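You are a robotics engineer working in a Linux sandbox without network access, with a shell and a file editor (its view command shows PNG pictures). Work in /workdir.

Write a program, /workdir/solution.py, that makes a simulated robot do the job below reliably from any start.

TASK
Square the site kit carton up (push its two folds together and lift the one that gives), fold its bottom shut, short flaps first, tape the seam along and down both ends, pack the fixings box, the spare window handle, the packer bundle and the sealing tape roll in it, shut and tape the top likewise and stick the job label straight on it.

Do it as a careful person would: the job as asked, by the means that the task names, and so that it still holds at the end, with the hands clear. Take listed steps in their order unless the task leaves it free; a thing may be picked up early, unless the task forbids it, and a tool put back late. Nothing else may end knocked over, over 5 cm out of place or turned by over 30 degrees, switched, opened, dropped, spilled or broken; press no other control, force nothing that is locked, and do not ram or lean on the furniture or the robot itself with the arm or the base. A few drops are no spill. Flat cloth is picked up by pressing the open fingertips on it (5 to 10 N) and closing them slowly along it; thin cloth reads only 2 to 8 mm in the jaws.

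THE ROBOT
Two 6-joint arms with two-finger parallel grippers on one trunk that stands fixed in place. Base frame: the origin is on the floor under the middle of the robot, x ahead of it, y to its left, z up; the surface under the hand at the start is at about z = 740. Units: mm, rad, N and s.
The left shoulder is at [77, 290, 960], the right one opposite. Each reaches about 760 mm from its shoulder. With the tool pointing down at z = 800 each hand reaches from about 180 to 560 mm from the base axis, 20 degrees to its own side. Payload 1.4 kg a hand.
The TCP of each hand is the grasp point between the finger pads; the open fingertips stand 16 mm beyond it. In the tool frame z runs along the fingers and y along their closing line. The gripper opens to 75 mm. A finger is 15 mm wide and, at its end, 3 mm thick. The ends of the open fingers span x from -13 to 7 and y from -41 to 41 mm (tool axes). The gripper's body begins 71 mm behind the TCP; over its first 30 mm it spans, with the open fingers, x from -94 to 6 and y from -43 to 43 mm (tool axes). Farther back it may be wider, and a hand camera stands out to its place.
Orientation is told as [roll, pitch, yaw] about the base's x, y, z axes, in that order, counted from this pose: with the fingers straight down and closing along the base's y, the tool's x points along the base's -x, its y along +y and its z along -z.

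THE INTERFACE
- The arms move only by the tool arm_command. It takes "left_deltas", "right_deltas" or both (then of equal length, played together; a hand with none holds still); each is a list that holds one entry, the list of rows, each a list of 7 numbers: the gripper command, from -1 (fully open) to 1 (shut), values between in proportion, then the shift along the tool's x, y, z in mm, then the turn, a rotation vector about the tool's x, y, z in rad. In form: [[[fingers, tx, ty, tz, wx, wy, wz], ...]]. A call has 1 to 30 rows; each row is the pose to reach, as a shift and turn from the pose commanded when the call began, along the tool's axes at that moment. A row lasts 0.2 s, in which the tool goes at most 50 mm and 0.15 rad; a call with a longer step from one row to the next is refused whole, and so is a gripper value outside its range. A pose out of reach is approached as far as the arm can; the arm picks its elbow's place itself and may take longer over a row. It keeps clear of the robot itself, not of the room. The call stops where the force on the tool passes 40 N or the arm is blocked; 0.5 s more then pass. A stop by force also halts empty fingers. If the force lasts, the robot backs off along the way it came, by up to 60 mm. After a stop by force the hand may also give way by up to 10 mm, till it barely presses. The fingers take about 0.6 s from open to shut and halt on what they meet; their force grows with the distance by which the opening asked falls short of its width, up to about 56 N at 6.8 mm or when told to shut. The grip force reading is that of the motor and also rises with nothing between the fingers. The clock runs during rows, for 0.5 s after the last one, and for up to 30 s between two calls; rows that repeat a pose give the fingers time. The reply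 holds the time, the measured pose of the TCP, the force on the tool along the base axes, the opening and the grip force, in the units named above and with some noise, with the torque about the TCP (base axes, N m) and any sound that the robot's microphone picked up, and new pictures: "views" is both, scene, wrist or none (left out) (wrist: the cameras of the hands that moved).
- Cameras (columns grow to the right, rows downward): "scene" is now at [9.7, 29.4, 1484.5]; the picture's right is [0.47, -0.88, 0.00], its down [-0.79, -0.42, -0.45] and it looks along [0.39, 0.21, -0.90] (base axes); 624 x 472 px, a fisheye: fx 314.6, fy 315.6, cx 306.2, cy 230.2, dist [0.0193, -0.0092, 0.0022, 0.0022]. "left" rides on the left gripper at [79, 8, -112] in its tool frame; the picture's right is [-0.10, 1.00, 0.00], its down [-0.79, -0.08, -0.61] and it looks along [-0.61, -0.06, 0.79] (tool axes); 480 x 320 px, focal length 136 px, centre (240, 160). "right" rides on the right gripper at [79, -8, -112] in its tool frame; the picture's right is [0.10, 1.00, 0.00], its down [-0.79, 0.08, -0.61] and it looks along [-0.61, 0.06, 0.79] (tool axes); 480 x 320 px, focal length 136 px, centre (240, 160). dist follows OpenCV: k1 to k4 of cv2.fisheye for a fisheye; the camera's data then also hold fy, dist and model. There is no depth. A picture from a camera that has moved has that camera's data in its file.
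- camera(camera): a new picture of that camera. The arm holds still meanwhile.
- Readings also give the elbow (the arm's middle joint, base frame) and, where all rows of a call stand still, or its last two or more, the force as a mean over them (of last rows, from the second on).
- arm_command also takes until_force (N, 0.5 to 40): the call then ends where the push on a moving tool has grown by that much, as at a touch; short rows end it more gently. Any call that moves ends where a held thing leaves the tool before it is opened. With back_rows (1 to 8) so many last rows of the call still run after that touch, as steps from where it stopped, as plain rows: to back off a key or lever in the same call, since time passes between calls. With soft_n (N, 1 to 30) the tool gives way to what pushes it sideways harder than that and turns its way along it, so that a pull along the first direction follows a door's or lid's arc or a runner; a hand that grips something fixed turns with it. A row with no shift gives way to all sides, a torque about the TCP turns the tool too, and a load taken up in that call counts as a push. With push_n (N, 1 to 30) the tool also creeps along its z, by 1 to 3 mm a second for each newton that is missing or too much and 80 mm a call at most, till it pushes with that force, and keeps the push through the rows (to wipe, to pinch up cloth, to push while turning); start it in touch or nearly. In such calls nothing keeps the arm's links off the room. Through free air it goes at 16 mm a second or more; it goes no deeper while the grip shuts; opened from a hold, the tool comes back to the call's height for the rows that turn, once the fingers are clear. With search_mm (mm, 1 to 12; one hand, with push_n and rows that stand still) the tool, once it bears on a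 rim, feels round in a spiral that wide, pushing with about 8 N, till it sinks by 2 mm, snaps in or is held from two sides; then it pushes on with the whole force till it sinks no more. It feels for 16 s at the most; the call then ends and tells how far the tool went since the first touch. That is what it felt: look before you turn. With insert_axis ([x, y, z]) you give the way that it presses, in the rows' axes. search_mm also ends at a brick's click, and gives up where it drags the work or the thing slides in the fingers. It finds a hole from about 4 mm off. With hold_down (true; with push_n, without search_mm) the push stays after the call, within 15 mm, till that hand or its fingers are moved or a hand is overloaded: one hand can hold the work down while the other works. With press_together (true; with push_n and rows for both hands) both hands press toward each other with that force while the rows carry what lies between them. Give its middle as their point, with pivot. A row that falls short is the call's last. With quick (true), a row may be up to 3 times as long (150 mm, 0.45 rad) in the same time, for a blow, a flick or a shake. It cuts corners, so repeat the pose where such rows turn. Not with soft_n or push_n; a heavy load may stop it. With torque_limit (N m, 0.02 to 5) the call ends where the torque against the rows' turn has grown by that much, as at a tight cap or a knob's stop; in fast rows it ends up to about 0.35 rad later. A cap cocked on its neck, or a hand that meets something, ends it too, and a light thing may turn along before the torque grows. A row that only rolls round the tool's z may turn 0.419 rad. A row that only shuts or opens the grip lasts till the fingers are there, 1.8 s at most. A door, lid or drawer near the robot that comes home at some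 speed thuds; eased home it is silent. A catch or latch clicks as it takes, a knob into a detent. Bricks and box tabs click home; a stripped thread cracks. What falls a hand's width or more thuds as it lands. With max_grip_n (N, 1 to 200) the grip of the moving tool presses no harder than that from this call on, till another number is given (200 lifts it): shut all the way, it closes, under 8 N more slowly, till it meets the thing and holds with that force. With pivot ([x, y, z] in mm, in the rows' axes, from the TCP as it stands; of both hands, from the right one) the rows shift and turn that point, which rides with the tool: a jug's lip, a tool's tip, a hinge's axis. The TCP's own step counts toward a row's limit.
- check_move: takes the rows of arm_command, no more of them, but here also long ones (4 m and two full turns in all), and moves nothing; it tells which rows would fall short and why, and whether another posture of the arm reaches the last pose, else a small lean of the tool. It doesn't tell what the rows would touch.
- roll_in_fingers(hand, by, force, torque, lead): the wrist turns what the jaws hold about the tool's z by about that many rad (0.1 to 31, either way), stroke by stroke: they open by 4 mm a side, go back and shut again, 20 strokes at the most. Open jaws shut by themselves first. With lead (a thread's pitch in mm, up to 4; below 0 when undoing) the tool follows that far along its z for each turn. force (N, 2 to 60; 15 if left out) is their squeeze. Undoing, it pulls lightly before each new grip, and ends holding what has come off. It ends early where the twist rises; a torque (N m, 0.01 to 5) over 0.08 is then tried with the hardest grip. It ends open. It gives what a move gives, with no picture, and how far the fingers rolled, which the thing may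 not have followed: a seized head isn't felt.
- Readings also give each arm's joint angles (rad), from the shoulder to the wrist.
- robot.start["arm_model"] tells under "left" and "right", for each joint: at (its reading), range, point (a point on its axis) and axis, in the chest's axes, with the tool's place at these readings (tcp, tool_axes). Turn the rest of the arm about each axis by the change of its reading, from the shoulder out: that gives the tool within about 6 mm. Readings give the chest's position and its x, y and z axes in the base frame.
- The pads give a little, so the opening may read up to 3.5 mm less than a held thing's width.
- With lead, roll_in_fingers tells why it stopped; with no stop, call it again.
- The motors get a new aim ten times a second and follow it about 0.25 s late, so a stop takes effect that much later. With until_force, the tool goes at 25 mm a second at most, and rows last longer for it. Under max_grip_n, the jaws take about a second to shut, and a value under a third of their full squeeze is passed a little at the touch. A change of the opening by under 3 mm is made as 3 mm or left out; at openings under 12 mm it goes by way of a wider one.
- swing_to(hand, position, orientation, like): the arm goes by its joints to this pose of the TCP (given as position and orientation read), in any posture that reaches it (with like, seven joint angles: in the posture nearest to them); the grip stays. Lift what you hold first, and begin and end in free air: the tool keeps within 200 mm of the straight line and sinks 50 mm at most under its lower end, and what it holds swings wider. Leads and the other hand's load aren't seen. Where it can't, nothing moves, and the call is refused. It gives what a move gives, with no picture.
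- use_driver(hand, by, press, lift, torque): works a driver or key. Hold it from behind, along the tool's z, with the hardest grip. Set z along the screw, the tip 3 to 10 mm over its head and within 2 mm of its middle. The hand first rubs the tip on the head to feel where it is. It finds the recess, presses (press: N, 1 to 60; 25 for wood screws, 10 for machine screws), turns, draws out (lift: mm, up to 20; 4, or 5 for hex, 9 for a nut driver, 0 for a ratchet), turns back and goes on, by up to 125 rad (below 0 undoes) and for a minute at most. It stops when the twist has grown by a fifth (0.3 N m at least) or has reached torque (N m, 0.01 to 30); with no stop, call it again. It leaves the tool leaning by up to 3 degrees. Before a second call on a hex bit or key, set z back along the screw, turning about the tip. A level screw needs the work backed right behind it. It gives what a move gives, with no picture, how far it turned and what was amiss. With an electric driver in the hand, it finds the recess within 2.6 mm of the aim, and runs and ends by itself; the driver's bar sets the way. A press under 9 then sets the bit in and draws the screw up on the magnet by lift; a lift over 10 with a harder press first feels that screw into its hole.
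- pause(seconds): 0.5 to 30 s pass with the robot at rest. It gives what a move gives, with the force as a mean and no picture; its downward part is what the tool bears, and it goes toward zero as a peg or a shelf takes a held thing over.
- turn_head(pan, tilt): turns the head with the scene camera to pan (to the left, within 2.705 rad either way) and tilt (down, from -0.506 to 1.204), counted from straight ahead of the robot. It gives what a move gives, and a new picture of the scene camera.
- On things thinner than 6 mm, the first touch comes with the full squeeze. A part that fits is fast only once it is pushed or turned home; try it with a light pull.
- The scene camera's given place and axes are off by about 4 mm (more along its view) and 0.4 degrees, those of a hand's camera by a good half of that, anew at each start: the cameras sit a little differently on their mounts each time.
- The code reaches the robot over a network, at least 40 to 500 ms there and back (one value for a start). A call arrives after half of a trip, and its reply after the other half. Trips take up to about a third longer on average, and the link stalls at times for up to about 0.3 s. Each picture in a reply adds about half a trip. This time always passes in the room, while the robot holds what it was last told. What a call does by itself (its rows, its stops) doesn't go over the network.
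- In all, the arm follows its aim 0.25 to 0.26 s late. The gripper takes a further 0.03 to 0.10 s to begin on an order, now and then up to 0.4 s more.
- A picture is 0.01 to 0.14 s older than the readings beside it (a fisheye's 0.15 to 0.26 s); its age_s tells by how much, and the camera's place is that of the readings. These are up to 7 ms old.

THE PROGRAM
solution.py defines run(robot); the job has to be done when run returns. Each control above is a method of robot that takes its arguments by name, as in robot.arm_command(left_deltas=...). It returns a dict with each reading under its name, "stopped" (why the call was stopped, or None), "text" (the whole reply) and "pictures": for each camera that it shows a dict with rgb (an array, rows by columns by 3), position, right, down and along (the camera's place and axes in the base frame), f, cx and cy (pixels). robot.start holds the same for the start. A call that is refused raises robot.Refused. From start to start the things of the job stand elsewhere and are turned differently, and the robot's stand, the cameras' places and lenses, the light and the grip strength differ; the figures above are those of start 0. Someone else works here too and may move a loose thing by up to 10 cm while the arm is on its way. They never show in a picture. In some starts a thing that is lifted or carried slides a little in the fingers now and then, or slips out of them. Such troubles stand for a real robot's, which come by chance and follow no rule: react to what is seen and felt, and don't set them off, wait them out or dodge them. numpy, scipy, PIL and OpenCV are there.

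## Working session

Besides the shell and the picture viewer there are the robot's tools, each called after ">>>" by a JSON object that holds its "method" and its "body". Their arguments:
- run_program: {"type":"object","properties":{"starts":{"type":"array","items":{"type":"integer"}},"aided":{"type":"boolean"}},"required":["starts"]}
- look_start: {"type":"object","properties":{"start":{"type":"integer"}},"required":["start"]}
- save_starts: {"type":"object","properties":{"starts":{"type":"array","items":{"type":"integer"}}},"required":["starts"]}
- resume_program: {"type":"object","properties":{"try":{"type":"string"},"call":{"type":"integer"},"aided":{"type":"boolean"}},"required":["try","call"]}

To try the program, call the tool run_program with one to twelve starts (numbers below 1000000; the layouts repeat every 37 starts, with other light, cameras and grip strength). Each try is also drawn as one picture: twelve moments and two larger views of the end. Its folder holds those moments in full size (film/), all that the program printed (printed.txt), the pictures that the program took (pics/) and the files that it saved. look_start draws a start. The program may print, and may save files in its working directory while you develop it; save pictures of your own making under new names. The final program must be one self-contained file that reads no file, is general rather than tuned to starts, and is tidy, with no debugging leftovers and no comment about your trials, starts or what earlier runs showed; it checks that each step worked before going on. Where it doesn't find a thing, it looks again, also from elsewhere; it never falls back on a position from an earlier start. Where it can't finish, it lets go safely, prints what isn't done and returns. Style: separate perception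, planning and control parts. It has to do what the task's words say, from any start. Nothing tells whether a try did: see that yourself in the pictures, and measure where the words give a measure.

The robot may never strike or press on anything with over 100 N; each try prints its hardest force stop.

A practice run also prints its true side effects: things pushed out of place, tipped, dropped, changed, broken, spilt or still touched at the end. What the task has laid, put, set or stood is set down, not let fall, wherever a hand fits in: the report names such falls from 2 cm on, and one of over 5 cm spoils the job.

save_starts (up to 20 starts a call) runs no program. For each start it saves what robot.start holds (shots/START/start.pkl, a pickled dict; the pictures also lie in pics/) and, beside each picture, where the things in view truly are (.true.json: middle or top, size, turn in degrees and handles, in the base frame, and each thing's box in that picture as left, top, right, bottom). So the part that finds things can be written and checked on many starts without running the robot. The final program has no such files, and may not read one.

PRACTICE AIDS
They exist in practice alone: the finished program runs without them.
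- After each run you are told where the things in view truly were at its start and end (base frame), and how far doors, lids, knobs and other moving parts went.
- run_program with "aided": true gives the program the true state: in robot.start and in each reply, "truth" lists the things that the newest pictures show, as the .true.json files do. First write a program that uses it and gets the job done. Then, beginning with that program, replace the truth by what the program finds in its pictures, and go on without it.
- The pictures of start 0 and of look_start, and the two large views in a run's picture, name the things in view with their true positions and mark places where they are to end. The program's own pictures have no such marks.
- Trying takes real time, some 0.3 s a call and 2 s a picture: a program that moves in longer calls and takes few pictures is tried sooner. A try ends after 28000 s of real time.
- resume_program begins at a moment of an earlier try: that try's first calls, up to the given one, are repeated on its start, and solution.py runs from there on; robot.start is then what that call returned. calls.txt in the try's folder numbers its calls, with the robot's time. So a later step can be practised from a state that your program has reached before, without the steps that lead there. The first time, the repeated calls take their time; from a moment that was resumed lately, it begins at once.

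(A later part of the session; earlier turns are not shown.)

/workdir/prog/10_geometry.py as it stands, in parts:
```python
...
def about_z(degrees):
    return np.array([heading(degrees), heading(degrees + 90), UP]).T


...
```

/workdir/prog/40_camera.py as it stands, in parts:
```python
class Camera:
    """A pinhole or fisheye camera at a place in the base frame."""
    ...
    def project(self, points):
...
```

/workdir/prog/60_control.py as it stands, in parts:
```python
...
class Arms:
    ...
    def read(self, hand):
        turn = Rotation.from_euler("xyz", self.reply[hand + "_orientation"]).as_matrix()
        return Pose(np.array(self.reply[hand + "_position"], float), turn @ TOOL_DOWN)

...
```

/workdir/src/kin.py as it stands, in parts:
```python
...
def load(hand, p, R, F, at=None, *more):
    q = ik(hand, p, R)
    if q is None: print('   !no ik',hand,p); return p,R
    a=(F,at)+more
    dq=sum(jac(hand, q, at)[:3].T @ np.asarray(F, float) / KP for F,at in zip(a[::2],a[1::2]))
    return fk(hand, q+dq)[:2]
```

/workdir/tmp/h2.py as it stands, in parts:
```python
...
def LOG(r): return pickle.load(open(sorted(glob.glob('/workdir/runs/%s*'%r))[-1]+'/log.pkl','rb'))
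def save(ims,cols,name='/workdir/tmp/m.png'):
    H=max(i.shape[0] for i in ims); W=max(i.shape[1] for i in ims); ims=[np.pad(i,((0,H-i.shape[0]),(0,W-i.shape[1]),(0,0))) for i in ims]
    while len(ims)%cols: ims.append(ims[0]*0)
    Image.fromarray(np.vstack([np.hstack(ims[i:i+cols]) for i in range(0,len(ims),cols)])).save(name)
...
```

```bash
cd /workdir; cat src/base0.py src/gun0.py; echo ------; cat exp_sq.py; echo -----; cat exp_turn.py
```

```text
import numpy as np, pickle
from scipy.spatial.transform import Rotation as Rot
np.set_printoptions(precision=2, suppress=True, linewidth=160)
DRY=False; QUIET=[]
R0 = np.diag([-1.0, 1.0, -1.0])
UP=np.array([0,0,1.0])
def unit(v):
    v=np.asarray(v,float); return v/np.linalg.norm(v)
def rpy(o): return Rot.from_euler('xyz', o).as_matrix() @ R0
def to_rpy(R): return Rot.from_matrix(R @ R0.T).as_euler('xyz')
def rv(R): return Rot.from_matrix(R).as_rotvec()
def rot(v): return Rot.from_rotvec(v).as_matrix()
def frame(z, xh):
    z=unit(z); x=unit(np.array(xh,float)-np.dot(xh,z)*z); return np.array([x,np.cross(z,x),z]).T
def framey(z, yh):
    z=unit(z); y=unit(np.array(yh,float)-np.dot(yh,z)*z); return np.array([np.cross(y,z),y,z]).T
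rad=np.radians
class Bot:
    def __init__(s, robot):
        s.r=robot; s.last=robot.start; s.log=[]; s.n=0; s.T={}
        s.cmd={h:(np.array(s.last[h+'_position'],float), rpy(s.last[h+'_orientation'])) for h in ('left','right')}
        s.g={h:1-s.last[h+'_opening']/37.5 for h in ('left','right')}
        s.note(s.last); s.v={}; s.at=None
        if RESUME:
            d=pickle.loads(RESUME); s.cmd,s.g,s.T,s.v,s.n,s.at,s.last=d['cmd'],d['g'],d['T'],d['v'],d['n'],d['at'],d['last']
    def ck(s,name):
        pickle.dump(dict(cmd=s.cmd,g=s.g,T=s.T,v=s.v,n=s.n,at=name,last={k:v for k,v in s.last.items() if k not in('pictures','truth','text')}),open('ck_%s.pkl'%name,'wb')); print('== ck',name,s.n)
    def do(s,name,f,*a,**k):
        if s.at:
            if s.at==name: s.at=None
            return
        f(s,*a,**k); s.ck(name)
    def head(s,pan,tilt):
        s.last=s.r.turn_head(pan=pan,tilt=tilt); s.n+=1; s.note(s.last)
    def wait(s,t):
        s.last=s.r.pause(seconds=t); s.n+=1
    def guess(s,h):
        p,R=s.pose(h); q=ik(h,p,R); W=np.r_[s.last[h+'_force'],s.last[h+'_torque']]
        return fk(h,q-jac(h,q).T@W/KP)[:2]
    def note(s,r):
        for t in r.get('truth') or []: s.T[t['name'].replace('site kit carton ','')]=t
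    def pose(s,h): return np.array(s.last[h+'_position'],float), rpy(s.last[h+'_orientation'])
    def go(s,step=30,astep=0.12,left=None,right=None,hold=0,**kw):
        ways={h:(w if isinstance(w,list) else [w]) for h,w in (('left',left),('right',right)) if w is not None}
        N=max(len(w) for w in ways.values()); cur=dict(s.cmd); seq=[]
        for k in range(N):
            tg={h:w[min(k,len(w)-1)] for h,w in ways.items()}
            n=1
            for h,(p,R) in tg.items():
                n=max(n,int(np.ceil(np.linalg.norm(p-cur[h][0])/step)),int(np.ceil(np.linalg.norm(rv(cur[h][1].T@R))/astep)))
            for i in range(1,n+1):
                seq.append({h:(cur[h][0]+(np.array(p,float)-cur[h][0])*i/n,cur[h][1]@rot(rv(cur[h][1].T@R)*i/n)) for h,(p,R) in tg.items()})
            cur.update(seq[-1])
        seq+=[seq[-1]]*hold
        for h in ways:
            m=min(margin(h,*e[h]) for e in seq)
            if m<0.0: print('   !margin',h,round(m,2),seq[-1][h][0])
        while seq:
            part,seq=seq[:30],seq[30:]
            a={}
            for h in ways:
                pc,Rc=s.cmd[h]
                a[h+'_deltas']=[[[float(x) for x in (s.g[h],*(Rc.T@(e[h][0]-pc)),*rv(Rc.T@e[h][1]))] for e in part]]
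            s.last=s.r.arm_command(**a,**kw); s.n+=1
            s.cmd.update(part[-1])
            for k in s.last:
                if 'out of reach' in k or ('hear' in k and 'rip' not in str(s.last[k])): print('   NOTE',k,s.last[k])
                if 'out of reach' in k: s.cmd[k.split()[0]]=s.guess(k.split()[0])
            if s.last['stopped']:
                print('STOP',s.last['stopped'])
                if 'measured one' in s.last['stopped']:
                    for h in s.cmd: s.cmd[h]=s.pose(h)
                break
        return s.last
    def grip(s,n=3,left=None,right=None,**kw):
        a={}
        for h,w in (('left',left),('right',right)):
            if w is not None:
                s.g[h]=float(np.clip(1-w/37.5,-1,1)); a[h+'_deltas']=[[[s.g[h],0,0,0,0,0,0]]*n]
        s.last=s.r.arm_command(**a,**kw); s.n+=1; return s.last
    def snap(s,c='scene',tag=''):
        r=s.r.camera(camera=c); s.note(r); s.n+=1
        s.log.append(dict(tag=tag,cam=c,pic=r['pictures'][c],truth=r.get('truth'),last={k:v for k,v in s.last.items() if k!='pictures'},cmd=dict(s.cmd)))
        pickle.dump(s.log,open('log.pkl','wb'))
        o=''
        for t in r.get('truth') or []:
            n=t['name'].replace('site kit carton ','')
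            if 'now' in t and (t['now']>0.9 or n=='left wall') and n not in ('back wall','right wall'): o+=' %s=%d'%(''.join(w[0] for w in n.split()),t['now'])
            if n=='inside': o+=' in%s/%d'%(np.array(t['top']),t['yaw'])
        if not QUIET: print('#%d %s [%s]%s'%(s.n,tag,c,o))
        return r
    def st(s,tag=''):
        o='#%d %s'%(s.n,tag)
        for h in ('left','right'):
            p,R=s.pose(h); o+=' | %s p%s d%s F%s o%.0f'%(h[0],p.round(),(p-s.cmd[h][0]).round(),np.round(s.last[h+'_force'],0),s.last[h+'_opening'])
        print(o.replace('. ',' ').replace('.]',']').replace('  ',' '), s.last.get('sound',''))
    def feel(s,h,at,*known):
        "force that the tool puts on things at a point"
        qm=np.delete(s.last[h+'_joint angles'],2); dq=ik(h,*s.cmd[h])-ik(h,*s.pose(h))
        for F,p in zip(known[::2],known[1::2]): dq=dq-jac(h,qm,p)[:3].T@F/KP
        w=1/np.array([10,22,20,18,14,10.]); A=jac(h,qm,at)[:3].T/KP[:,None]
        return np.linalg.lstsq(A*w[:,None],dq*w,rcond=None)[0]
ROLLER=np.array([141.5,-50.5,0])
def gun_grip(g,ug=-60,rev=False):
    z=np.array([np.sin(g),0,-np.cos(g)]); y=np.array([0,-1.0 if rev else 1.0,0])
    return np.array([ug,-16.5,0]), np.array([np.cross(y,z),y,z]).T
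def gun_axes(t,beta):
    u=-(np.cos(beta)*t+np.sin(beta)*UP); w=np.cross(UP,t); return np.array([u,np.cross(w,u),w]).T
def gun_tool(roller,G,grip): return roller+G@(grip[0]-ROLLER), G@grip[1]
------
TIP=np.array([-3,0,16.])
def square(b,over=143,log=True):
    robot=b.r
    b.head(-0.2,1.0)
    b.g['left']=b.g['right']=1
    tp=lambda h:b.pose(h)[0]+b.pose(h)[1]@TIP
    t=b.T['inside']; a=rad(t['yaw']); ex=np.array([np.cos(a),np.sin(a),0]); ey=np.cross(UP,ex)
    o=np.array(t['top'])*[1,1,0]+42*ey+740*UP
    A=o-110*ex; B=o+110*ex; C=B+150*ex
    def L(p,F=0*UP,tL=35):
        RL=framey(-UP*np.cos(rad(tL))+ex*np.sin(rad(tL))+0.1*ey,-ex); return load('left',p-RL@TIP,RL,F,p)
    def Rr(p,F=0*UP,tR=12,s=0,ty=0.1):
        RR=framey(-UP*np.cos(rad(tR))-ex*np.sin(rad(tR))+ty*ey,-ex); return load('right',p-RR@(TIP+[0,0.42*s,-s]),RR,F,p)
    b.go(left=L(A-20*ex+50*UP),right=Rr(C+20*ex+50*UP))
    b.go(left=L(A-18*ex+2*UP,-3*UP),right=Rr(C+18*ex+2*UP,-3*UP),step=8)
    a=A+(tp('left')-A)*UP; c=C+(tp('right')-C)*UP
    b.go(left=L(a+10*ex,3*ex-3*UP),right=Rr(c-10*ex,-3*ex-3*UP),step=4)
    a=tp('left'); c=tp('right')
    b.go(left=L(a,18*ex-4*UP),right=Rr(c,-18*ex),step=5); a=tp('left'); c=tp('right')
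    arc=lambda th:c+150*((np.cos(rad(th))-1)*ex+np.sin(rad(th))*UP)
    def at(th):
        N=np.interp(th,[0,10,30,60,105,145],[18,16,9,6,5,2]); T=np.interp(th,[0,55],[1,4])
        e=np.cos(rad(th))*ex+np.sin(rad(th))*UP; n=np.cos(rad(th))*UP-np.sin(rad(th))*ex
        F=-N*e+T*n
        tl=np.interp(th,[40,90],[35,50]); tr=np.interp(th,[30,100],[12,-25]); s=np.interp(th,[20,70],[0,20])
        l=L(a,-(F@ex)*ex-4*UP,tl) if th<=100 else L(a-(th-100)*4*ex+(th-100)*2.5*UP,tL=50)
        return l,Rr(arc(th),F,tr,s,np.interp(th,[30,100],[0.1,0.4]))
    last=0
    for th in (12,30,60,85,100,115,130,over):
        w=[at(x) for x in np.linspace(last,th,6)]; last=th
        b.go(left=[x[0] for x in w],right=[x[1] for x in w],step=6)
        if log: b.st('th%d'%th); b.snap(tag='th%d'%th)
    b.go(right=[at(x)[1] for x in (130,110)]+[Rr(arc(100)+50*UP+20*ex,tR=0,ty=0.4)],step=10); b.snap(tag='free')
-----
Y=np.array([0,1.0,0]); X=np.array([1.0,0,0])
SG={'left':1,'right':-1}
def tipof(b,h): return b.pose(h)[0]+b.pose(h)[1]@TIP
def both(b,f,ts,**kw): return b.go(left=[f('left',t) for t in ts],right=[f('right',t) for t in ts],**kw)
def quarter(b,c0,e0,c1,e1,z1,F=7):
    def clamp(h,c,e,p,out=0,F=0):
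        s=SG[h]; f=np.cross(e,UP); d=np.cos(p)*f-np.sin(p)*UP; R=framey(-s*e+d,e); P=c+s*(113.5+out)*e
        return load(h,P-R@TIP,R,-s*F*e,P)
    both(b,lambda h,t:clamp(h,c0+t*UP,e0,rad(35),40),[130,0]); b.st('beside')
    both(b,lambda h,t:clamp(h,c0,e0,rad(35),0,F),[0],step=5); b.st('squeeze'); b.snap(tag='squeeze')
    def at(h,t):
        c=c0+(c1-c0)*t; c[2]=np.interp(t,[0,.2,.5,.8,1],[c0[2],880,905,900,z1]); 
        return clamp(h,c,unit(e0+(e1-e0)*t),rad(np.interp(t,[0,0.1,0.9,1],[35,35,125,125])),0,F)
    both(b,at,np.linspace(0,.5,6),step=10,astep=0.06); b.snap(tag='mid')
    both(b,at,np.linspace(.5,1,6),step=10,astep=0.06); b.st('down'); b.snap(tag='down')
    c=c1*[1,1,0]+z1*UP
    both(b,lambda h,t:clamp(h,c,e1,rad(125),25),[0],step=6)
    both(b,lambda h,t:clamp(h,c+t[0]*UP,e1,rad(t[1]),60),[(0,120),(60,80)]); b.snap(tag='free')
def shorts(b,c,e,zh,over=135):
    f=np.cross(e,UP)
    def at(h,phi,r=58,F=0,gap=0):
        s=SG[h]; a=rad(phi); n=np.cos(a)*s*e+np.sin(a)*UP; u=np.cos(a)*UP-np.sin(a)*s*e
        P=c*[1,1,0]+zh*UP+110*s*e+r*u+(5+gap)*n-20*f; tl=rad(np.interp(phi,[0,60,130],[50,35,18]))
        R=framey(-np.cos(tl)*UP-np.sin(tl)*s*e,e); return load(h,P-R@TIP,R,-F*n,P)
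    both(b,lambda h,t:at(h,0,gap=25),[0]); b.st('ready')
    last=0
    for ph in (45,90,over):
        both(b,lambda h,t:at(h,t,F=min(2,t/20)),np.linspace(last,ph,5),step=6); b.st('ph%d'%ph); b.snap(tag='ph%d'%ph); last=ph
    both(b,lambda h,t:at(h,t,gap=5),[110,80,50],step=10); both(b,lambda h,t:at(h,30,r=90,gap=60),[0]); b.snap(tag='free')
def jgo(b,h,p,R,n=10,**kw):
    q0=ik(h,*b.cmd[h]); q1=ik(h,p,R)
    return b.go(**{h:[fk(h,q0+(q1-q0)*k/n)[:2] for k in range(1,n+1)]},**kw)
def dirv(d): return np.array([np.cos(rad(d)),np.sin(rad(d)),0])
def carton(b):
    t=b.T['inside']; return np.array(t['top'])*[1,1,0], t['yaw']+180
def yaw_by_pinch(b,c0,a0,c1,a1,ztop):
    def at(t,up=0):
        c=c0+(c1-c0)*t; e=dirv(a0+(a1-a0)*t); n=np.cross(UP,e)
        R=framey(-UP,-n); return c+77*n+(ztop-12+up)*UP,R
    b.grip(right=45); jgo(b,'right',*at(0,45)); b.go(right=at(0),step=10); b.st('over flap')
    b.grip(right=0,n=5,max_grip_n=20); b.st('pinched')
    b.go(right=[at(t,6) for t in np.linspace(0,1,9)]+[at(1,-3)],step=10,astep=0.07); b.st('yawed')
    b.grip(right=45); b.go(right=at(1,45)); b.snap(tag='yawed')
def longs(b,c,a,zh,over=105,F=5):
    e=dirv(a); m=np.cross(e,UP)
    def at(h,phi,r=56,F=0,gap=0):
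        s=SG[h]; a=rad(phi); n=np.cos(a)*s*m+np.sin(a)*UP; u=np.cos(a)*UP-np.sin(a)*s*m
        P=c+zh*UP+75*s*m+r*u+(5+gap)*n; tl=rad(np.interp(phi,[0,90],[55,40]))
        R=framey(-np.cos(tl)*UP-np.sin(tl)*s*m,m); return load(h,P-R@TIP,R,-F*n,P)
    b.grip(left=0,right=0)
    both(b,lambda h,t:at(h,0,r=t,gap=40),[110,56]); b.st('ready')
    last=0
    for ph,f in ((45,4),(90,F),(over,F+3)):
        both(b,lambda h,t:at(h,t,F=min(f,t/10)),np.linspace(last,ph,5),step=6); b.st('ph%d'%ph); b.snap(tag='ph%d'%ph); last=ph
    both(b,lambda h,t:at(h,t,gap=5),[80,50,25],step=10); both(b,lambda h,t:at(h,20,r=90,gap=70),[0]); b.snap(tag='free')
```

```bash
cd /workdir; cat exp.py; cat mk.sh; cat tmp/h2.py; cat tmp/col.py
```

```text
def s_quarter(b):
    t=b.T['inside']; a=rad(t['yaw']); ex=np.array([np.cos(a),np.sin(a),0]); ey=np.cross(UP,ex)
    c=np.array(t['top'])+42*ey
    b.go(left=(np.array([380,250,950.]),rpy([-0.5,0,0])),right=(np.array([380,-250,980.]),rpy([0.5,0,0])))
    quarter(b,c,-ex,np.array([390,0,0.]),Y,864)
def s_creep(b):
    c,a=carton(b); e=dirv(a); zh=914; f=np.cross(e,UP)
    def at(h,phi,r=58,F=0,gap=0):
        s=SG[h]; a=rad(phi); n=np.cos(a)*s*e+np.sin(a)*UP; u=np.cos(a)*UP-np.sin(a)*s*e
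        P=c*[1,1,0]+zh*UP+110*s*e+r*u+(5+gap)*n-20*f; tl=rad(np.interp(phi,[0,60,130,170],[50,35,18,5]))
        R=framey(-np.cos(tl)*UP-np.sin(tl)*s*e,e); return load(h,P-R@TIP,R,-F*n,P)
    both(b,lambda h,t:at(h,0,gap=25),[0]); b.st('ready')
    both(b,lambda h,t:at(h,t,F=min(3,t/15)),np.linspace(0,90,9),step=6); b.st('90'); b.snap(tag='90')
    for k in range(2): b.wait(15); b.st('held'); b.snap(tag='held')
    both(b,lambda h,t:at(h,t,gap=15),[60,20],step=25); b.snap(tag='free'); b.wait(2); b.snap(tag='free'); b.wait(10); b.snap(tag='free')
    for ov,hold in ((135,0),(135,0),(135,30),(160,0)):
        both(b,lambda h,t:at(h,t,F=3),np.linspace(40,ov,9),step=6); b.st('%d'%ov); b.snap(tag='%d'%ov)
        if hold: b.wait(hold); b.st('held'); b.snap(tag='held')
        both(b,lambda h,t:at(h,t,gap=15),[100,70,40],step=25); b.snap(tag='free'); b.wait(2); b.snap(tag='free'); b.wait(10); b.snap(tag='free')
    print(b.last['left_position'],b.cmd['left'][0],b.guess('left')[0],b.cmd['right'][0],b.guess('right')[0])
    for k,v in b.T.items(): print(v)

def s_yaw(b):
    c0,a0=carton(b); a0=(a0%180); c1=np.array([412,0,0.]); a1=-12; ztop=988
    def at(t,up=0):
        c=c0+(c1-c0)*t; e=dirv(a0+(a1-a0)*t); n=np.cross(UP,e)
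        R=framey(-UP*np.cos(rad(35))+e*np.sin(rad(35)),n); return c-77*n-70*e+(ztop-14+up)*UP,R
    b.go(left=(np.array([330,300,1000.]),rpy([-0.6,0,0])))
    b.grip(right=50); jgo(b,'right',*at(0,38)); b.go(right=at(0),step=10); b.st('over flap')
    b.grip(right=0,n=5,max_grip_n=20); b.st('pinched')
    b.go(right=[at(t,4) for t in np.linspace(0,1,9)]+[at(1,-3)],step=10,astep=0.07); b.st('yawed')
    b.grip(right=50); b.go(right=at(1,38)); b.snap(tag='yawed')
def s_longs(b):
    if DRY: b.T['inside']=dict(top=[410,-10,906],yaw=-10)
    c,a=carton(b); e=dirv(a); e*=np.sign(e[0]); m=np.cross(UP,e); zh=914; b.v.update(c=c,e=e,m=m)
    def at(h,y,z,tl,F=0*UP,x=0):
        s=SG[h]; P=c+(zh+z)*UP+y*s*m+x*e; tl=rad(tl)
        R=framey(-np.cos(tl)*UP-np.sin(tl)*s*m+0.5*e,m); return load(h,P-R@TIP,R,-F[0]*s*m-F[2]*UP,P)
    b.grip(left=0,right=0,max_grip_n=200)
    X={'left':-20,'right':-20}; V=lambda a,c:np.array([a,0,c])
    both(b,lambda h,t:at(h,115,t,25,x=-20),[100,52]); b.st('ready')
    both(b,lambda h,t:at(h,t[0],52,t[1],V(t[2],0),-20),[(78,15,2),(65,15,6),(25,28,4)],step=5); b.st('broke'); b.snap(tag='broke')
    both(b,lambda h,t:at(h,t[0],t[1],35,V(t[2],4),-20+t[3]*(X[h]+20)),[(26,30,2,0.5),(22,6,0,1)],step=6); b.st('shut'); b.snap(tag='shut')
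    b.wait(10)
    both(b,lambda h,t:at(h,t[0],t[1],35,x=X[h]),[(28,30),(40,62),(110,85)],step=8); b.snap(tag='free')
    b.go(left=(np.array([330,250,1000.]),rpy([-0.6,0,0])))
def hold(b,x,y,up=0,F=0,lean=87):
    c,e,m=(b.v[k] for k in 'cem'); P=c+x*e+y*m+(916+up)*UP
    R=frame(-UP*np.cos(rad(lean))-m*np.sin(rad(lean))+0.15*e,-UP); return load('left',P-R@[6,0,14],R,-F*UP,P+(40 if y<0 else 10)*m)
def s_gun(b):
    b.head(-0.6,1.0)
    jgo(b,'right',np.array([300,-330,980.]),rpy([0,0,-0.3])); b.snap()
    b.T['red tape gun']=dict(centre=[494,-465,769],yaw=3)
    t=b.T['red tape gun']; c=np.array(t['centre']); G=yawm(rad(t['yaw'])); print(c,t['yaw'])
    def tool(c,G,grip,up=0,W=0): return load('right',c+G@grip[0]+up*UP,G@grip[1],W*UP,c+G@[15,0,0]+up*UP)
    g1=gun_grip(rad(25),-65); b.grip(right=70)
    b.go(right=tool(c,G,g1,80)); b.go(right=tool(c,G,g1,-5),step=10); b.grip(right=0,n=4); b.st('gripped')
    c2=c+[-90,10,0]; az=np.arctan2(c2[1]+300-100,c2[0]-60-60)
    G2=yawm(az+rad(82)); print('turn to',np.degrees(az)+82)
    b.go(right=[tool(c,G,g1,0,5),tool(c,G,g1,25,5),tool(c2,G2,g1,25,5),tool(c2,G2,g1,0,5),tool(c2,G2,g1,-5,0)],step=10,astep=0.08); b.st('turned')
    b.grip(right=70); b.go(right=tool(c2,G2,g1,110)); b.snap()
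    if DRY or 1: b.T['red tape gun']=dict(centre=c2,yaw=np.degrees(az)+82)
    t=b.T['red tape gun']; c=np.array(t['centre']); G=yawm(rad(t['yaw'])); print(c,t['yaw'])
    g2=gun_grip(rad(15),-55,True); p,R=tool(c,G,g2,110); print(ik('right',p,R))
    jgo(b,'right',p,R)
    b.go(right=tool(c,G,g2,-5),step=10); b.grip(right=0,n=4); b.st('gripped'); b.snap('right','held')
    b.go(right=[tool(c,G,g2,0,5),tool(c,G,g2,150,5)],step=15); b.st('lifted'); b.v['grip']=g2
def gun(b,s,h,beta,F=0*UP,y=0):
    c,e,m=(b.v[k] for k in 'cem'); t=-e; G=gun_axes(t,rad(beta)); P=c+s*t+h*UP+y*m+b.v.get('off',0)
    p,R=gun_tool(P,G,b.v['grip']); return load('right',p,R,F,P,5*UP,P+G@([15,0,0]-ROLLER))
def guntruth(b):
    b.snap(); t=b.T['red tape gun']; p,R=b.pose('right'); G=R@b.v['grip'][1].T
    print('  gun',t['centre'],t.get('yaw'),t.get('tilt'),t.get('handles'),'model',p-G@b.v['grip'][0],p+G@([-94,-16.5,0]-b.v['grip'][0]),'roller',p+G@(ROLLER-b.v['grip'][0]))
def s_hold(b):
    b.head(-0.1,1.0); c,a=carton(b); e=dirv(a); e*=np.sign(e[0]); b.v.update(c=c,e=e,m=np.cross(UP,e))
    b.grip(left=0); b.go(left=[hold(b,20,80,up=75),hold(b,20,-28,up=65)]); b.snap('left','above')
    b.go(left=[hold(b,20,-28,up=20,F=4),hold(b,20,-25,F=18)],step=6); b.st('held'); b.snap('left','held'); b.snap(tag='held')
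    c,a=carton(b); e=dirv(a); e*=np.sign(e[0]); b.v.update(c=c,e=e,m=np.cross(UP,e))
def s_ready(b):
    jgo(b,'right',*gun(b,-150,950,60,y=-90),n=14); b.st('side'); guntruth(b)
    pass
def roller(b):
    p,R=b.pose('right'); G=R@b.v['grip'][1].T; c,e,m=(b.v[k] for k in 'cem'); P=p+G@(ROLLER-b.v['grip'][0]); t=-e
    return np.array([(P-c)@t,(P-c)@m,P[2]]),np.degrees(np.arctan2(-G[2,0],-G[:,0]@t)),np.degrees(np.arcsin(G[2,2])),np.degrees(np.arcsin(G[:,2]@t))
def push(b):
    p,R=b.pose('right'); G=R@b.v['grip'][1].T; c,e,m=(b.v[k] for k in 'cem'); at=lambda x:p+G@(x-b.v['grip'][0])
    F=b.feel('right',at(ROLLER),5*UP,at(np.array([15,0,0]))); return np.array([-F@e,F@m,F[2]])
def servo(b,s,h,beta,a=None,N=0,tag=''):
    "a: 0 first wall, 90 top, 180 second wall"
    c,e,m=(b.v[k] for k in 'cem'); B=np.array([-e,m,UP]).T
    F=np.zeros(3)
    if a is not None:
        a=rad(a); n=np.array([np.cos(a),0,-np.sin(a)]); t=np.array([np.sin(a),0,np.cos(a)])
        b.v['T']=T=np.clip(0.5*b.v.get('T',0)+0.5*push(b)@t,0,12); F=N*n+T*t
    b.v['y']=y=np.clip(b.v.get('y',0)-0.4*roller(b)[0][1],-25,25) if tag!='seek' else 0
    b.go(right=gun(b,s,h,beta,B@F,y),step=5,astep=0.04)
    r=roller(b); print('  #%d %s aim %.0f %.0f b%.0f | at'%(b.n,tag,s,h,beta),r[0].round(),'b%.0f roll%.0f yaw%.0f'%r[1:],'push',push(b).round(1),'L',b.pose('left')[0].round(),b.last.get('heard',''))
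    return r[0]
def s_first(b):
    s=-160
    while s<-80:
        s+=8; r=servo(b,s,868,88,tag='seek')
        if push(b)[0]>1.0 or DRY: break
    r=servo(b,r[0],868,88,0,4,'press'); s0=r[0]; b.v['s0']=s0
    h=868
    while h<950 and r[0]<s0+11: h+=6; r=servo(b,s0+max(0,r[0]-s0),h,88,0,3.5,'up')
    guntruth(b); b.v['h0']=h0=r[2]-2
    for k in range(4): r=servo(b,s0+24+8*k,h0,85,90,3+k,'top')
    guntruth(b)
def s_side(b):
    b.go(left=[hold(b,20,-28,up=12),hold(b,10,55,up=12)],step=10); b.snap(tag='released')
    b.go(left=hold(b,10,50,F=18),step=6); b.st('side'); b.snap(tag='side'); b.snap('left','side')
def s_along(b):
    s=b.v['s0']+48; s1=b.v['s0']+227+12
    while s<s1-30:
        s+=15; r=servo(b,s,b.v['h0'],np.interp(s,[-90,-40,60],[83,75,48]),90,6,'along')
    guntruth(b); b.snap('left','along')
def s_second(b):
    s0=b.v['s0']; s1=s0+251; h0=b.v['h0']; s=100; r=roller(b)[0]
    while s<s1-18: s+=6; r=servo(b,s,h0,45,90,3,'over')
    for a in (110,135,160,180): r=servo(b,s1-12+10*np.sin(rad(a)-np.pi/2),h0-12+10*np.cos(rad(a)-np.pi/2),45,tag='corner')
    h=h0-12
    for N in (0.5,1,2,3,3,3,3): h-=7; r=servo(b,s1,h,45,180,N,'down')
    guntruth(b); b.v.update(s1=s1,h1=h)
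def s_cut(b):
    for be in (50,55,60,65,70,75): r=servo(b,b.v['s1'],b.v['h1'],be,180,3,'tilt')
    guntruth(b)
    for k in range(1,12):
        r=servo(b,b.v['s1']+8*k,b.v['h1']-2*k,70,tag='pull')
    guntruth(b)
    b.go(right=gun(b,b.v['s1']+30,b.v['h1']+20,50,y=-160),step=15);b.snap(); b.snap('left')
def look(b,h,eye,at,roll):
    "put the wrist camera at eye, looking at a point"
    best=None
    for r,v in [(r,v) for r in np.arange(-180,180,15) for v in ([-.15,0,1],[0,.7,1],[0,-.7,1],[-.5,1,1],[-.5,-1,1],[-1,1.6,1],[-1,-1.6,1])]:
        Rc=frame(np.array(at,float)-eye,-UP)@rot([0,0,rad(r)]); R=Rc@frame(v,[1,0,0]).T; p=eye-R@[79,0,-112]; m=margin(h,p,R)
        if p[2]>950 and (best is None or m>best[0]): best=(m,p,R)
    print('look',best[0]); jgo(b,h,*best[1:]); b.snap(h,'look')
def s_look(b):
    b.go(left=hold(b,10,55,up=60)); b.snap()
    c,e,m=(b.v[k] for k in 'cem')
    look(b,'left',c-260*e+150*m+1020*UP,c-113*e+890*UP,0)
    look(b,'left',c+130*m+1150*UP,c+890*UP,0)
def put(b,s,h,beta,y=0,F=0*UP,free=(1,1,1),tol=None,tag='',n=8):
    c,e,m=(b.v[k] for k in 'cem'); B=np.array([-e,m,UP]).T
    for k in range(n):
        tr=b.v.setdefault('trim',np.zeros(3))
        b.go(right=gun(b,s+tr[0],h+tr[2],beta,B@F,y+tr[1]),step=6,astep=0.04,hold=1)
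        r=roller(b); err=([s,y,h]-r[0])*np.array(free); b.v['trim']=tr+np.clip(0.6*err,-6,6)
        print('  #%d %s aim %.0f %.0f %.0f b%.0f | at'%(b.n,tag,s,y,h,beta),r[0].round(1),'b%.0f r%.0f y%.0f'%r[1:],'tr',tr.round(),'F',push(b).round(1),b.last.get('heard',''))
        if tol is None or np.abs(err).max()<tol or DRY: break
    return r[0]
S_,Z_=np.array([1.0,0,0]),np.array([0,0,1.0])
def touch(b,P,beta,d,step,far=60):
    P=np.array(P,float); fr=1-np.abs(d); P=P+8*d; r=put(b,P[0],P[2],beta,free=fr,tag='touch'); slow=0
    for k in range(int(far/step)):
        P=P+step*d; r2=put(b,P[0],P[2],beta,free=fr,tag='touch'); slow=slow+1 if (r2-r)@d<0.3*step else 0; r=r2
        if slow>=2 or (DRY and k>2): break
    return r
def press(b,s,h,beta,d,Ns=(2,4.5,7)):
    for N in Ns: r=put(b,s,h,beta,F=N*d,free=1-np.abs(d),tag='press')
def s_first(b):
    put(b,-140,955,78); put(b,-85,950,85,tag='over',tol=3); h0=touch(b,[-85,0,950],85,-Z_,3)[2]; b.v['h0']=h0
    put(b,-85,h0+15,85); put(b,-150,h0+15,85); put(b,-150,h0-60,88,tol=3)
    s0=touch(b,[-150,0,h0-60],88,S_,5)[0]; b.v['s0']=s0
    press(b,s0,h0-60,88,S_); guntruth(b)
    for h in (-50,-40,-32,-25,-20): put(b,s0,h0+h,88,F=7*S_,free=(0,1,1),tag='up')
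    press(b,s0,h0-20,88,S_,(3,0))
    put(b,s0-4,h0+4,86); put(b,s0+20,h0+4,85,tol=2)
    press(b,s0+20,h0,85,-Z_); guntruth(b)
    for s in (32,48): put(b,s0+s,h0,84,F=-7*Z_,free=(1,1,0),tag='top')
def s_along(b):
    s0,h0=b.v['s0'],b.v['h0']
    for s in (70,95,120,145,170,195,212,223,229): r=put(b,s0+s,h0,np.interp(s,[48,180],[84,43]),F=-7*Z_,free=(1,1,0),tag='along')
    h0=b.v['h0']=r[2]
def s_second(b):
    s0,h0=b.v['s0'],b.v['h0']
    press(b,s0+229,h0,43,-Z_,(3,0)); put(b,s0+262,h0+2,43); put(b,s0+272,h0-20,43,tol=2)
    s1=touch(b,[s0+272,0,h0-20],43,-S_,4)[0]; b.v['s1']=s1
    press(b,s1,h0-21,43,-S_,(1.5,3,5,7)); guntruth(b)
    for h in (-30,-40,-50,-60): put(b,s1,h0+h,43,F=-7*S_,free=(0,1,1),tag='down')
def s_cut(b):
    s1,h0=b.v['s1'],b.v['h0']
    for be in (48,53,58,63,68):
        put(b,s1,h0-60,be,F=-5*S_,free=(0,1,1),tag='tilt')
        if 'snap' in str(b.last.get('heard')): break
    press(b,s1,h0-60,be,-S_,(2,0)); put(b,s1+30,h0-50,50); put(b,s1+30,h0-50,50,y=-70); b.snap()
    b.go(left=hold(b,10,55,up=60)); c,e,m=(b.v[k] for k in 'cem')
    look(b,'left',c-230*e+130*m+1000*UP,c-113*e+890*UP,0)
    look(b,'left',c+130*m+1150*UP,c+890*UP,0)
    look(b,'left',c+190*e+130*m+980*UP,c+113*e+890*UP,0)
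def s_park(b):
    c=np.array([494,-465,769.])+[-90,10,0]; az=np.arctan2(c[1]+300-100,c[0]-60-60); G=yawm(az+rad(82)); g=b.v['grip']
    tool=lambda up,W:load('right',c+G@g[0]+up*UP,G@g[1],W*UP,c+G@[15,0,0]+up*UP)
    b.go(right=[gun(b,165,960,40,y=-40),gun(b,0,990,50,y=-60),gun(b,-140,960,60,y=-130)]); jgo(b,'right',*tool(150,5),n=14)
    b.go(right=[tool(0,5),tool(-5,0)],step=10); b.grip(right=70); b.go(right=tool(110,0)); jgo(b,'right',np.array([300,-330,980.]),rpy([0,0,-0.3])); b.snap()
def lab(b,x,z=0,tilt=10,y=0,side=1):
    c,a=b.v['lab']; f=dirv(a+90); return c+x*f+y*np.cross(UP,f)+z*UP, framey(f*np.cos(rad(tilt))-UP*np.sin(rad(tilt)),side*UP)
def s_peek(b):
    t=b.T['job label']; b.v['lab']=(np.array(t['centre']),t['yaw']); print(t,b.T['label feeder'])
    b.grip(left=40); b.go(left=(np.array([450,260,1000.]),rpy([0,-0.6,0]))); jgo(b,'left',*lab(b,-120,60,20,side=1)); b.snap('left','high')
    b.go(left=lab(b,-100,0,10,side=1),hold=1); b.snap('left','level'); b.st('level')
    b.go(left=lab(b,-55,0,10,side=1),hold=1,step=8); b.snap('left','in'); b.st('in')
def ltruth(b,tag):
    QUIET.append(1); b.snap('left',tag); b.snap(tag=tag); QUIET.pop(); t=b.T['job label']; print(tag,'label',t['centre'],t['yaw'],t.get('tilt'),t['foot_top_z'],b.last.get('heard'),'hand',b.pose('left')[0].round(),b.feel('left',b.pose('left')[0]).round(1),'carton',b.T['inside']['top'])
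def s_pinch(b):
    b.head(0.2,0.9)
    b.go(left=lab(b,-57,14,10,side=1),hold=1,step=8); b.grip(left=16); ltruth(b,'ready')
    b.grip(left=0,n=5); ltruth(b,'pinched')
    b.go(left=lab(b,-57,30,10,side=1),hold=1,step=4); ltruth(b,'up')
    b.go(left=lab(b,-50,60,10,side=1),hold=1,step=4); ltruth(b,'up')
    b.go(left=lab(b,-50,110,10,side=1),hold=1,step=6); ltruth(b,'up')
    b.go(left=lab(b,-150,160,10,side=1),hold=1,step=12); ltruth(b,'free')
def s_lay(b):
    b.head(0.1,1.05); c,a=carton(b); e=dirv(a); e*=np.sign(e[0]); m=np.cross(UP,e); top=915.5+11; b.v.update(c=c,e=e,m=m)
    def at(x,z,tl): return c+x*e+33*m+(top+z)*UP, framey(e*np.cos(rad(tl))-UP*np.sin(rad(tl)),UP)
    b.go(left=(b.cmd['left'][0]+[-100,-50,40],b.cmd['left'][1])); jgo(b,'left',*at(-48,80,5)); ltruth(b,'above')
    for w in ((-48,45,5),(-51,30,12),(-55,16,20),(-57,8,24)): b.go(left=at(*w),step=4,astep=0.04,hold=1)
    ltruth(b,'lay')
def s_rel(b):
    c,e,m=(b.v[k] for k in 'cem'); top=915.5+11
    def at(x,z,tl): return c+x*e+33*m+(top+z)*UP, framey(e*np.cos(rad(tl))-UP*np.sin(rad(tl)),UP)
    def pr(x,z,F=0,y=35):
        P=c+x*e+y*m+(915.5+z)*UP; R=framey(-UP+0.7*m+0.1*e,m); return load('right',P-R@TIP,R,-F*UP,P)
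    b.grip(right=0); jgo(b,'right',*pr(35,60,y=-60)); b.go(right=[pr(35,20),pr(35,0,6)],step=6,hold=1); ltruth(b,'press'); b.st()
    b.grip(left=8); ltruth(b,'open')
    for w in ((-65,10,24),(-75,12,24),(-90,18,24),(-110,40,24)): b.go(left=at(*w),step=3,hold=1); ltruth(b,'out')
    b.go(left=(np.array([300,250,1000.]),rpy([0,-0.6,0])))
    b.go(right=[pr(35,0,5),pr(-50,0,5),pr(-50,20)],step=6,hold=1); ltruth(b,'wiped')
    b.go(right=pr(-50,60,y=-150)); ltruth(b,'done'); print(b.T['job label'])
def s_flip(b):
    if not DRY: b.head(0,1.05)
    c,a=carton(b); e=dirv(a); e*=np.sign(e[0]); m=np.cross(UP,e)
    b.grip(left=0,right=0); b.go(left=(np.array([380,250,980.]),rpy([-0.5,0,0])),right=(np.array([380,-250,980.]),rpy([0.5,0,0])))
    def clamp(h,c,e,p,out=0,F=0,W=0):
        s=SG[h]; f=np.cross(e,UP); d=np.cos(p)*f-np.sin(p)*UP; R=framey(-s*e+d,e); P=c+s*(78.5+out)*e
        return load(h,P-R@TIP,R,-s*F*e+W*UP,P)
    def turn(c0,e0,c1,e1,top,F=8):
        both(b,lambda h,t:clamp(h,c0+t*UP,e0,rad(50),40),[80,0]); b.st('beside')
        both(b,lambda h,t:clamp(h,c0,e0,rad(50),0,F),[0],step=5); b.st('squeeze'); b.snap(tag='squeeze')
        def at(h,t):
            c=c0+(c1-c0)*min(1,t/0.7); c[2]=np.interp(t,[0,.5,.7,1],[c0[2],top,top,c1[2]])
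            return clamp(h,c,unit(e0+(e1-e0)*t),rad(np.interp(t,[0,0.1,0.7,1],[50,50,115,115])),0,F,np.interp(t,[0,.1,.9,1],[0,1.5,1.5,-1]))
        for t0,t1 in ((0,.3),(.3,.5),(.5,.7),(.7,1)): both(b,at,np.linspace(t0,t1,4),step=8,astep=0.06); b.st('t'); b.snap(tag='mid')
        both(b,lambda h,t:clamp(h,c1,e1,rad(115),25),[0],step=6)
        both(b,lambda h,t:clamp(h,c1+t[0]*UP,e1,rad(t[1]),60),[(0,115),(60,80)]); b.snap(tag='free')
    turn(c-70*e+852*UP,m,np.array([430,0,923.5]),Y,965)
    for k,v in b.T.items(): print(v)
    turn(np.array([430-35,0,853.5]),Y,np.array([400,0,838]),Y,905)
def s_lift(b):
    if not DRY: b.head(0,1.05)
    b.go(left=(np.array([380,250,980.]),rpy([-0.5,0,0])),right=(np.array([380,-250,980.]),rpy([0.5,0,0])))
    for op,al,sg,p,F in ((50,28,1,80,8),(0,28,1,80,8),(50,28,-1,80,8),(50,10,1,80,8),(50,28,1,80,14)):
        c,a=carton(b); e=dirv(a); e*=np.sign(e[0]); m=np.cross(UP,e); c=c+858*UP
        def clamp(h,c,out=0,F=0):
            s=SG[h]; d=np.cos(rad(p))*e-np.sin(rad(p))*UP; R=frame(-s*m*np.cos(rad(al))+d*np.sin(rad(al)),sg*d); P=c+s*(78.5+out)*m
            return load(h,P-R@[-10 if sg>0 else 5,0,16],R,-s*F*m,P)
        b.grip(left=op,right=op); [jgo(b,h,*clamp(h,c+100*UP,60)) for h in SG]
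        both(b,lambda h,t:clamp(h,c,30),[0]); both(b,lambda h,t:clamp(h,c,0,F),[0],step=5); b.st('sq'); b.snap('left','sq')
        both(b,lambda h,t:clamp(h,c+30*UP,0,F),[0],step=5); b.st('up'); b.snap(tag='up %s'%((op,al,sg,F),)); b.snap('left','up')
        both(b,lambda h,t:clamp(h,c,0,F),[0],step=5); both(b,lambda h,t:clamp(h,c+t*UP,60),[0,100]); b.snap()
def run(robot):
    b=Bot(robot)
    b.do('square',square,log=False); b.do('quarter',s_quarter); b.do('creep',s_creep); b.do('yaw',s_yaw); b.do('longs',s_longs)
    b.do('gun',s_gun); b.do('hold',s_hold); b.do('ready',s_ready); b.do('first',s_first); b.do('side',s_side); b.do('along',s_along); b.do('second',s_second); b.do('cut',s_cut)
    b.do('park',s_park); b.do('flip',s_flip)
#!/bin/sh
# mk.sh [RUN NAME]
python3 - "$@" <<'P' > tmp/res.py
import sys,glob,pickle
if len(sys.argv)>2:
    r=sorted(glob.glob('runs/%s*'%sys.argv[1]))[-1]; b=open(r+'/ck_%s.pkl'%sys.argv[2],'rb').read()
    print('RESUME=%r'%b); print(r,'call',pickle.loads(b)['n'],file=sys.stderr)
else: print('RESUME=None')
P
cat tmp/res.py src/kin.py src/base0.py src/gun0.py exp_sq.py exp_turn.py exp_gunpick.py exp.py > solution.py
import pickle, sys, glob, json, time
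from PIL import Image
for f in sorted(glob.glob('/workdir/prog/[0-8]*.py')): exec(compile(open(f).read(),f,'exec'))
np.set_printoptions(precision=2, suppress=True, linewidth=160)
def LOG(r): return pickle.load(open(sorted(glob.glob('/workdir/runs/%s*'%r))[-1]+'/log.pkl','rb'))
def save(ims,cols,name='/workdir/tmp/m.png'):
    H=max(i.shape[0] for i in ims); W=max(i.shape[1] for i in ims); ims=[np.pad(i,((0,H-i.shape[0]),(0,W-i.shape[1]),(0,0))) for i in ims]
    while len(ims)%cols: ims.append(ims[0]*0)
    Image.fromarray(np.vstack([np.hstack(ims[i:i+cols]) for i in range(0,len(ims),cols)])).save(name)
def text(im,s,y=12): cv2.putText(im,s,(2,y),0,.42,(255,0,255),1); return im
exec(open('/workdir/tmp/h2.py').read())
import matplotlib; matplotlib.use('Agg'); import matplotlib.pyplot as plt
def truth(n,c='scene'):
    T=json.load(open(glob.glob('/workdir/shots/%d/pics/*%s.true.json'%(n,c))[0])); return {t['name']:t for t in T['things']}
fig,ax=plt.subplots(1,2,figsize=(14,7)); tb=[]
for n in list(range(37))+list(range(74,94)):
    s=pickle.load(open('shots/%d/start.pkl'%n,'rb')); T=truth(n); pic=s['pictures']['scene']; cam=Camera.of(pic); im=pic['rgb'].astype(float)
    def at(P):
        uv=cam.project(np.array(P,float).reshape(-1,3)).round().astype(int); ok=(uv[:,0]>=0)&(uv[:,0]<624)&(uv[:,1]>=0)&(uv[:,1]<472); uv=uv[ok]; return np.log(im[uv[:,1],uv[:,0]]+8)
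    g=at([(x,y,740) for x in range(360,640,10) for y in range(-300,300,10)]); k=(g[:,1]-g[:,0]>0.03)&(g[:,1]>4.4); ref=np.median(g[k],0); tb.append(np.exp(ref)-8)
    def plot(L,c):
        if not len(L): return
        d=L-ref; ax[0].plot(d[:,0]-d[:,1],d[:,2]-d[:,1],'.',c=c,ms=2); ax[1].plot(d[:,0]-d[:,1],d.mean(1),'.',c=c,ms=2)
    plot(g[::25],'0.6')
    for name,c,pts in (('fixings box','orange',[(x,y,16) for x in(-45,0,45) for y in(-20,20)]),('packer bundle','g',[(x,0,12) for x in(-45,-10,0,10,45)]),('sealing tape roll','k',[(20,0,10),(-20,0,10),(0,20,10),(0,-20,10)]),('red tape gun','r',[(-90,-16,12),(-120,-16,12),(31,20,26)]),('red tape gun','y',[(31,-40,26),(31,53,26),(76,7,26)]),('job label','b',[(0,0,0),(25,0,0),(-25,0,0)]),('spare window handle','m',[(x,y,5) for x in(-50,50) for y in (-10,10)])):
        if name in T: t=T[name]; plot(at([np.array(t['centre'])+about_z(t['yaw'])@p for p in pts]),c)
    for k,t in T.items():
        if 'flap' in k: plot(at(t['centre']),'c')
ax[0].set_xlabel('R-G');ax[0].set_ylabel('B-G');ax[1].set_ylabel('L');[a.grid() for a in ax]; plt.tight_layout(); plt.savefig('tmp/m.png',dpi=80)
tb=np.array(tb); print(tb.min(0),tb.max(0)); L=np.log(tb+8); print(np.percentile(L[:,0]-L[:,1],[0,50,100]),np.percentile(L[:,2]-L[:,1],[0,50,100]))
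```

```bash
cd /workdir; cat > tmp/col.py <<'E'
exec(open('/workdir/tmp/h2.py').read())
def truth(n,c='scene'):
    T=json.load(open(glob.glob('/workdir/shots/%d/pics/*%s.true.json'%(n,c))[0])); return {t['name']:t for t in T['things']}
A=np.full((640,640,3),255,np.uint8); B=A.copy(); tb=[]
for im in (A,B):
    for k in range(-8,9):
        v=int(320+k*0.2*200); cv2.line(im,(v,0),(v,639),(225,225,225) if k else (120,120,120)); cv2.line(im,(0,v),(639,v),(225,225,225) if k else (120,120,120))
for n in list(range(37))+list(range(74,94)):
    s=pickle.load(open('shots/%d/start.pkl'%n,'rb')); T=truth(n); pic=s['pictures']['scene']; cam=Camera.of(pic); im=pic['rgb'].astype(float)
    def at(P):
        uv=cam.project(np.array(P,float).reshape(-1,3)).round().astype(int); ok=(uv[:,0]>=0)&(uv[:,0]<624)&(uv[:,1]>=0)&(uv[:,1]<472); uv=uv[ok]; return np.log(im[uv[:,1],uv[:,0]]+8)
    g=at([(x,y,740) for x in range(360,640,10) for y in range(-300,300,10)]); k=(g[:,1]-g[:,0]>0.03)&(g[:,1]>4.4); ref=np.median(g[k],0); tb.append(np.exp(ref)-8)
    def plot(L,c):
        for d in L-ref:
            cv2.circle(A,(int(320+200*(d[0]-d[1])),int(320-200*(d[2]-d[1]))),1,c,-1); cv2.circle(B,(int(320+200*(d[0]-d[1])),int(320-200*d.mean())),1,c,-1)
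    plot(g[::25],(150,150,150))
    for name,c,pts in (('fixings box',(255,140,0),[(x,y,16) for x in(-45,0,45) for y in(-15,15)]),('packer bundle',(0,170,0),[(x,0,12) for x in(-40,-10,0,10,40)]),('sealing tape roll',(0,0,0),[(20,0,10),(-20,0,10),(0,20,10),(0,-20,10)]),('red tape gun',(255,0,0),[(-90,-16,12),(-120,-16,12),(31,20,26)]),('red tape gun',(200,200,0),[(31,-40,26),(31,53,26),(76,7,26)]),('job label',(0,0,255),[(0,0,0),(25,0,0),(-25,0,0)]),('spare window handle',(255,0,255),[(x,y,5) for x in(-50,50) for y in (-10,10)])):
        if name in T: t=T[name]; plot(at([np.array(t['centre'])+about_z(t['yaw'])@p for p in pts]),c)
    for k,t in T.items():
        if 'flap' in k: plot(at(t['centre']),(0,200,200))
save([A,B],2)
tb=np.array(tb); print(tb.min(0),tb.max(0)); L=np.log(tb+8); print(np.percentile(L[:,0]-L[:,1],[0,50,100]),np.percentile(L[:,2]-L[:,1],[0,50,100]))
E
rm -f tmp/m.png; python3 tmp/col.py; python3 - <<'E'
exec(open('/workdir/tmp/h2.py').read())
ims=[]
for r in ('050_start41','050_start65'):
    L=LOG(r); print([(e['tag'],e['cam']) for e in L])
    ims+=[e['pic']['rgb'] for e in L if e['cam']=='scene'][:3]
save(ims,3,'/workdir/tmp/m2.png')
E
```

```text
[125. 138. 114.] [220. 229. 219.]
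[-0.14 -0.06 -0.04] [-0.18 -0.03  0.02]
[('survey', 'scene'), ('survey', 'scene'), ('survey', 'scene'), ('fixings box', 'left'), ('spare window handle', 'left'), ('packer bundle', 'left'), ('sealing tape roll', 'left'), ('job label', 'left'), ('red tape gun', 'right'), ('held fixings box', 'left'), ('held fixings box', 'left'), ('held fixings box', 'left'), ('held fixings box', 'left'), ('held fixings box', 'left'), ('held fixings box', 'left'), ('held fixings box', 'left'), ('held fixings box', 'left'), ('held fixings box', 'left'), ('held fixings box', 'left'), ('held fixings box', 'left'), ('held fixings box', 'left'), ('held fixings box', 'left'), ('held fixings box', 'left'), ('held fixings box', 'left'), ('held fixings box', 'left'), ('held fixings box', 'left'), ('held fixings box', 'left'), ('held fixings box', 'left'), ('held fixings box', 'left'), ('held fixings box', 'left'), ('held fixings box', 'left'), ('held fixings box', 'left'), ('held fixings box', 'left'), ('held fixings box', 'left'), ('held fixings box', 'left'), ('held fixings box', 'left'), ('held fixings box', 'left'), ('held fixings box', 'left'), ('held fixings box', 'left'), ('held fixings box', 'left'), ('held fixings box', 'left'), ('held fixings box', 'left'), ('held fixings box', 'left'), ('held fixings box', 'left'), ('held fixings box', 'left'), ('put', 'left'), ('held fixings box', 'right'), ('held fixings box', 'right'), ('held fixings box', 'right'), ('held fixings box', 'right'), ('held fixings box', 'right'), ('held fixings box', 'right'), ('held fixings box', 'right'), ('held fixings box', 'right'), ('held fixings box', 'right'), ('held fixings box', 'right'), ('held fixings box', 'right'), ('held fixings box', 'right'), ('held fixings box', 'right'), ('held fixings box', 'right'),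 ('held fixings box', 'right'), ('held fixings box', 'right'), ('held fixings box', 'right'), ('held fixings box', 'right'), ('held fixings box', 'right'), ('held fixings box', 'right'), ('held fixings box', 'right'), ('held fixings box', 'right'), ('held fixings box', 'right'), ('held fixings box', 'right'), ('held fixings box', 'right'), ('held fixings box', 'right'), ('held fixings box', 'right'), ('held fixings box', 'right'), ('held fixings box', 'right'), ('held fixings box', 'right'), ('held fixings box', 'right'), ('held fixings box', 'right'), ('held fixings box', 'right'), ('held fixings box', 'right'), ('held fixings box', 'right'), ('held fixings box', 'right'), ('put', 'right')]
[('survey', 'scene'), ('survey', 'scene'), ('survey', 'scene'), ('fixings box', 'left'), ('spare window handle', 'left'), ('packer bundle', 'left'), ('sealing tape roll', 'left'), ('job label', 'left'), ('red tape gun', 'right'), ('held packer bundle', 'left'), ('held packer bundle', 'left'), ('held packer bundle', 'left'), ('held packer bundle', 'left'), ('held packer bundle', 'left'), ('held packer bundle', 'left'), ('held packer bundle', 'left'), ('held packer bundle', 'left'), ('held packer bundle', 'left'), ('held packer bundle', 'left'), ('held packer bundle', 'left'), ('held packer bundle', 'left'), ('held packer bundle', 'left'), ('held packer bundle', 'left'), ('held packer bundle', 'left'), ('held packer bundle', 'left'), ('held packer bundle', 'left'), ('held packer bundle', 'left'), ('held packer bundle', 'left'), ('held packer bundle', 'left'), ('held packer bundle', 'left'), ('held packer bundle', 'left'), ('held packer bundle', 'left'), ('held packer bundle', 'left'), ('held packer bundle', 'left'), ('held packer bundle', 'left'), ('held packer bundle', 'left'), ('held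 packer bundle', 'left'), ('held packer bundle', 'left'), ('held packer bundle', 'left'), ('held packer bundle', 'left'), ('held packer bundle', 'left'), ('held packer bundle', 'left'), ('held packer bundle', 'left'), ('held packer bundle', 'left'), ('held packer bundle', 'left'), ('put', 'left'), ('held fixings box', 'right'), ('held fixings box', 'right'), ('held fixings box', 'right'), ('held fixings box', 'right'), ('held fixings box', 'right'), ('held fixings box', 'right'), ('held fixings box', 'right'), ('held fixings box', 'right'), ('held fixings box', 'right'), ('held fixings box', 'right'), ('held fixings box', 'right'), ('held fixings box', 'right'), ('held fixings box', 'right'), ('held fixings box', 'right'), ('held fixings box', 'right'), ('held fixings box', 'right'), ('held fixings box', 'right'), ('held fixings box', 'right'), ('held fixings box', 'right'), ('held fixings box', 'right'), ('held fixings box', 'right'), ('held fixings box', 'right'), ('held fixings box', 'right'), ('held fixings box', 'right'), ('held fixings box', 'right'), ('held fixings box', 'right'), ('held fixings box', 'right'), ('held fixings box', 'right'), ('held fixings box', 'right'), ('put', 'right')]
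```

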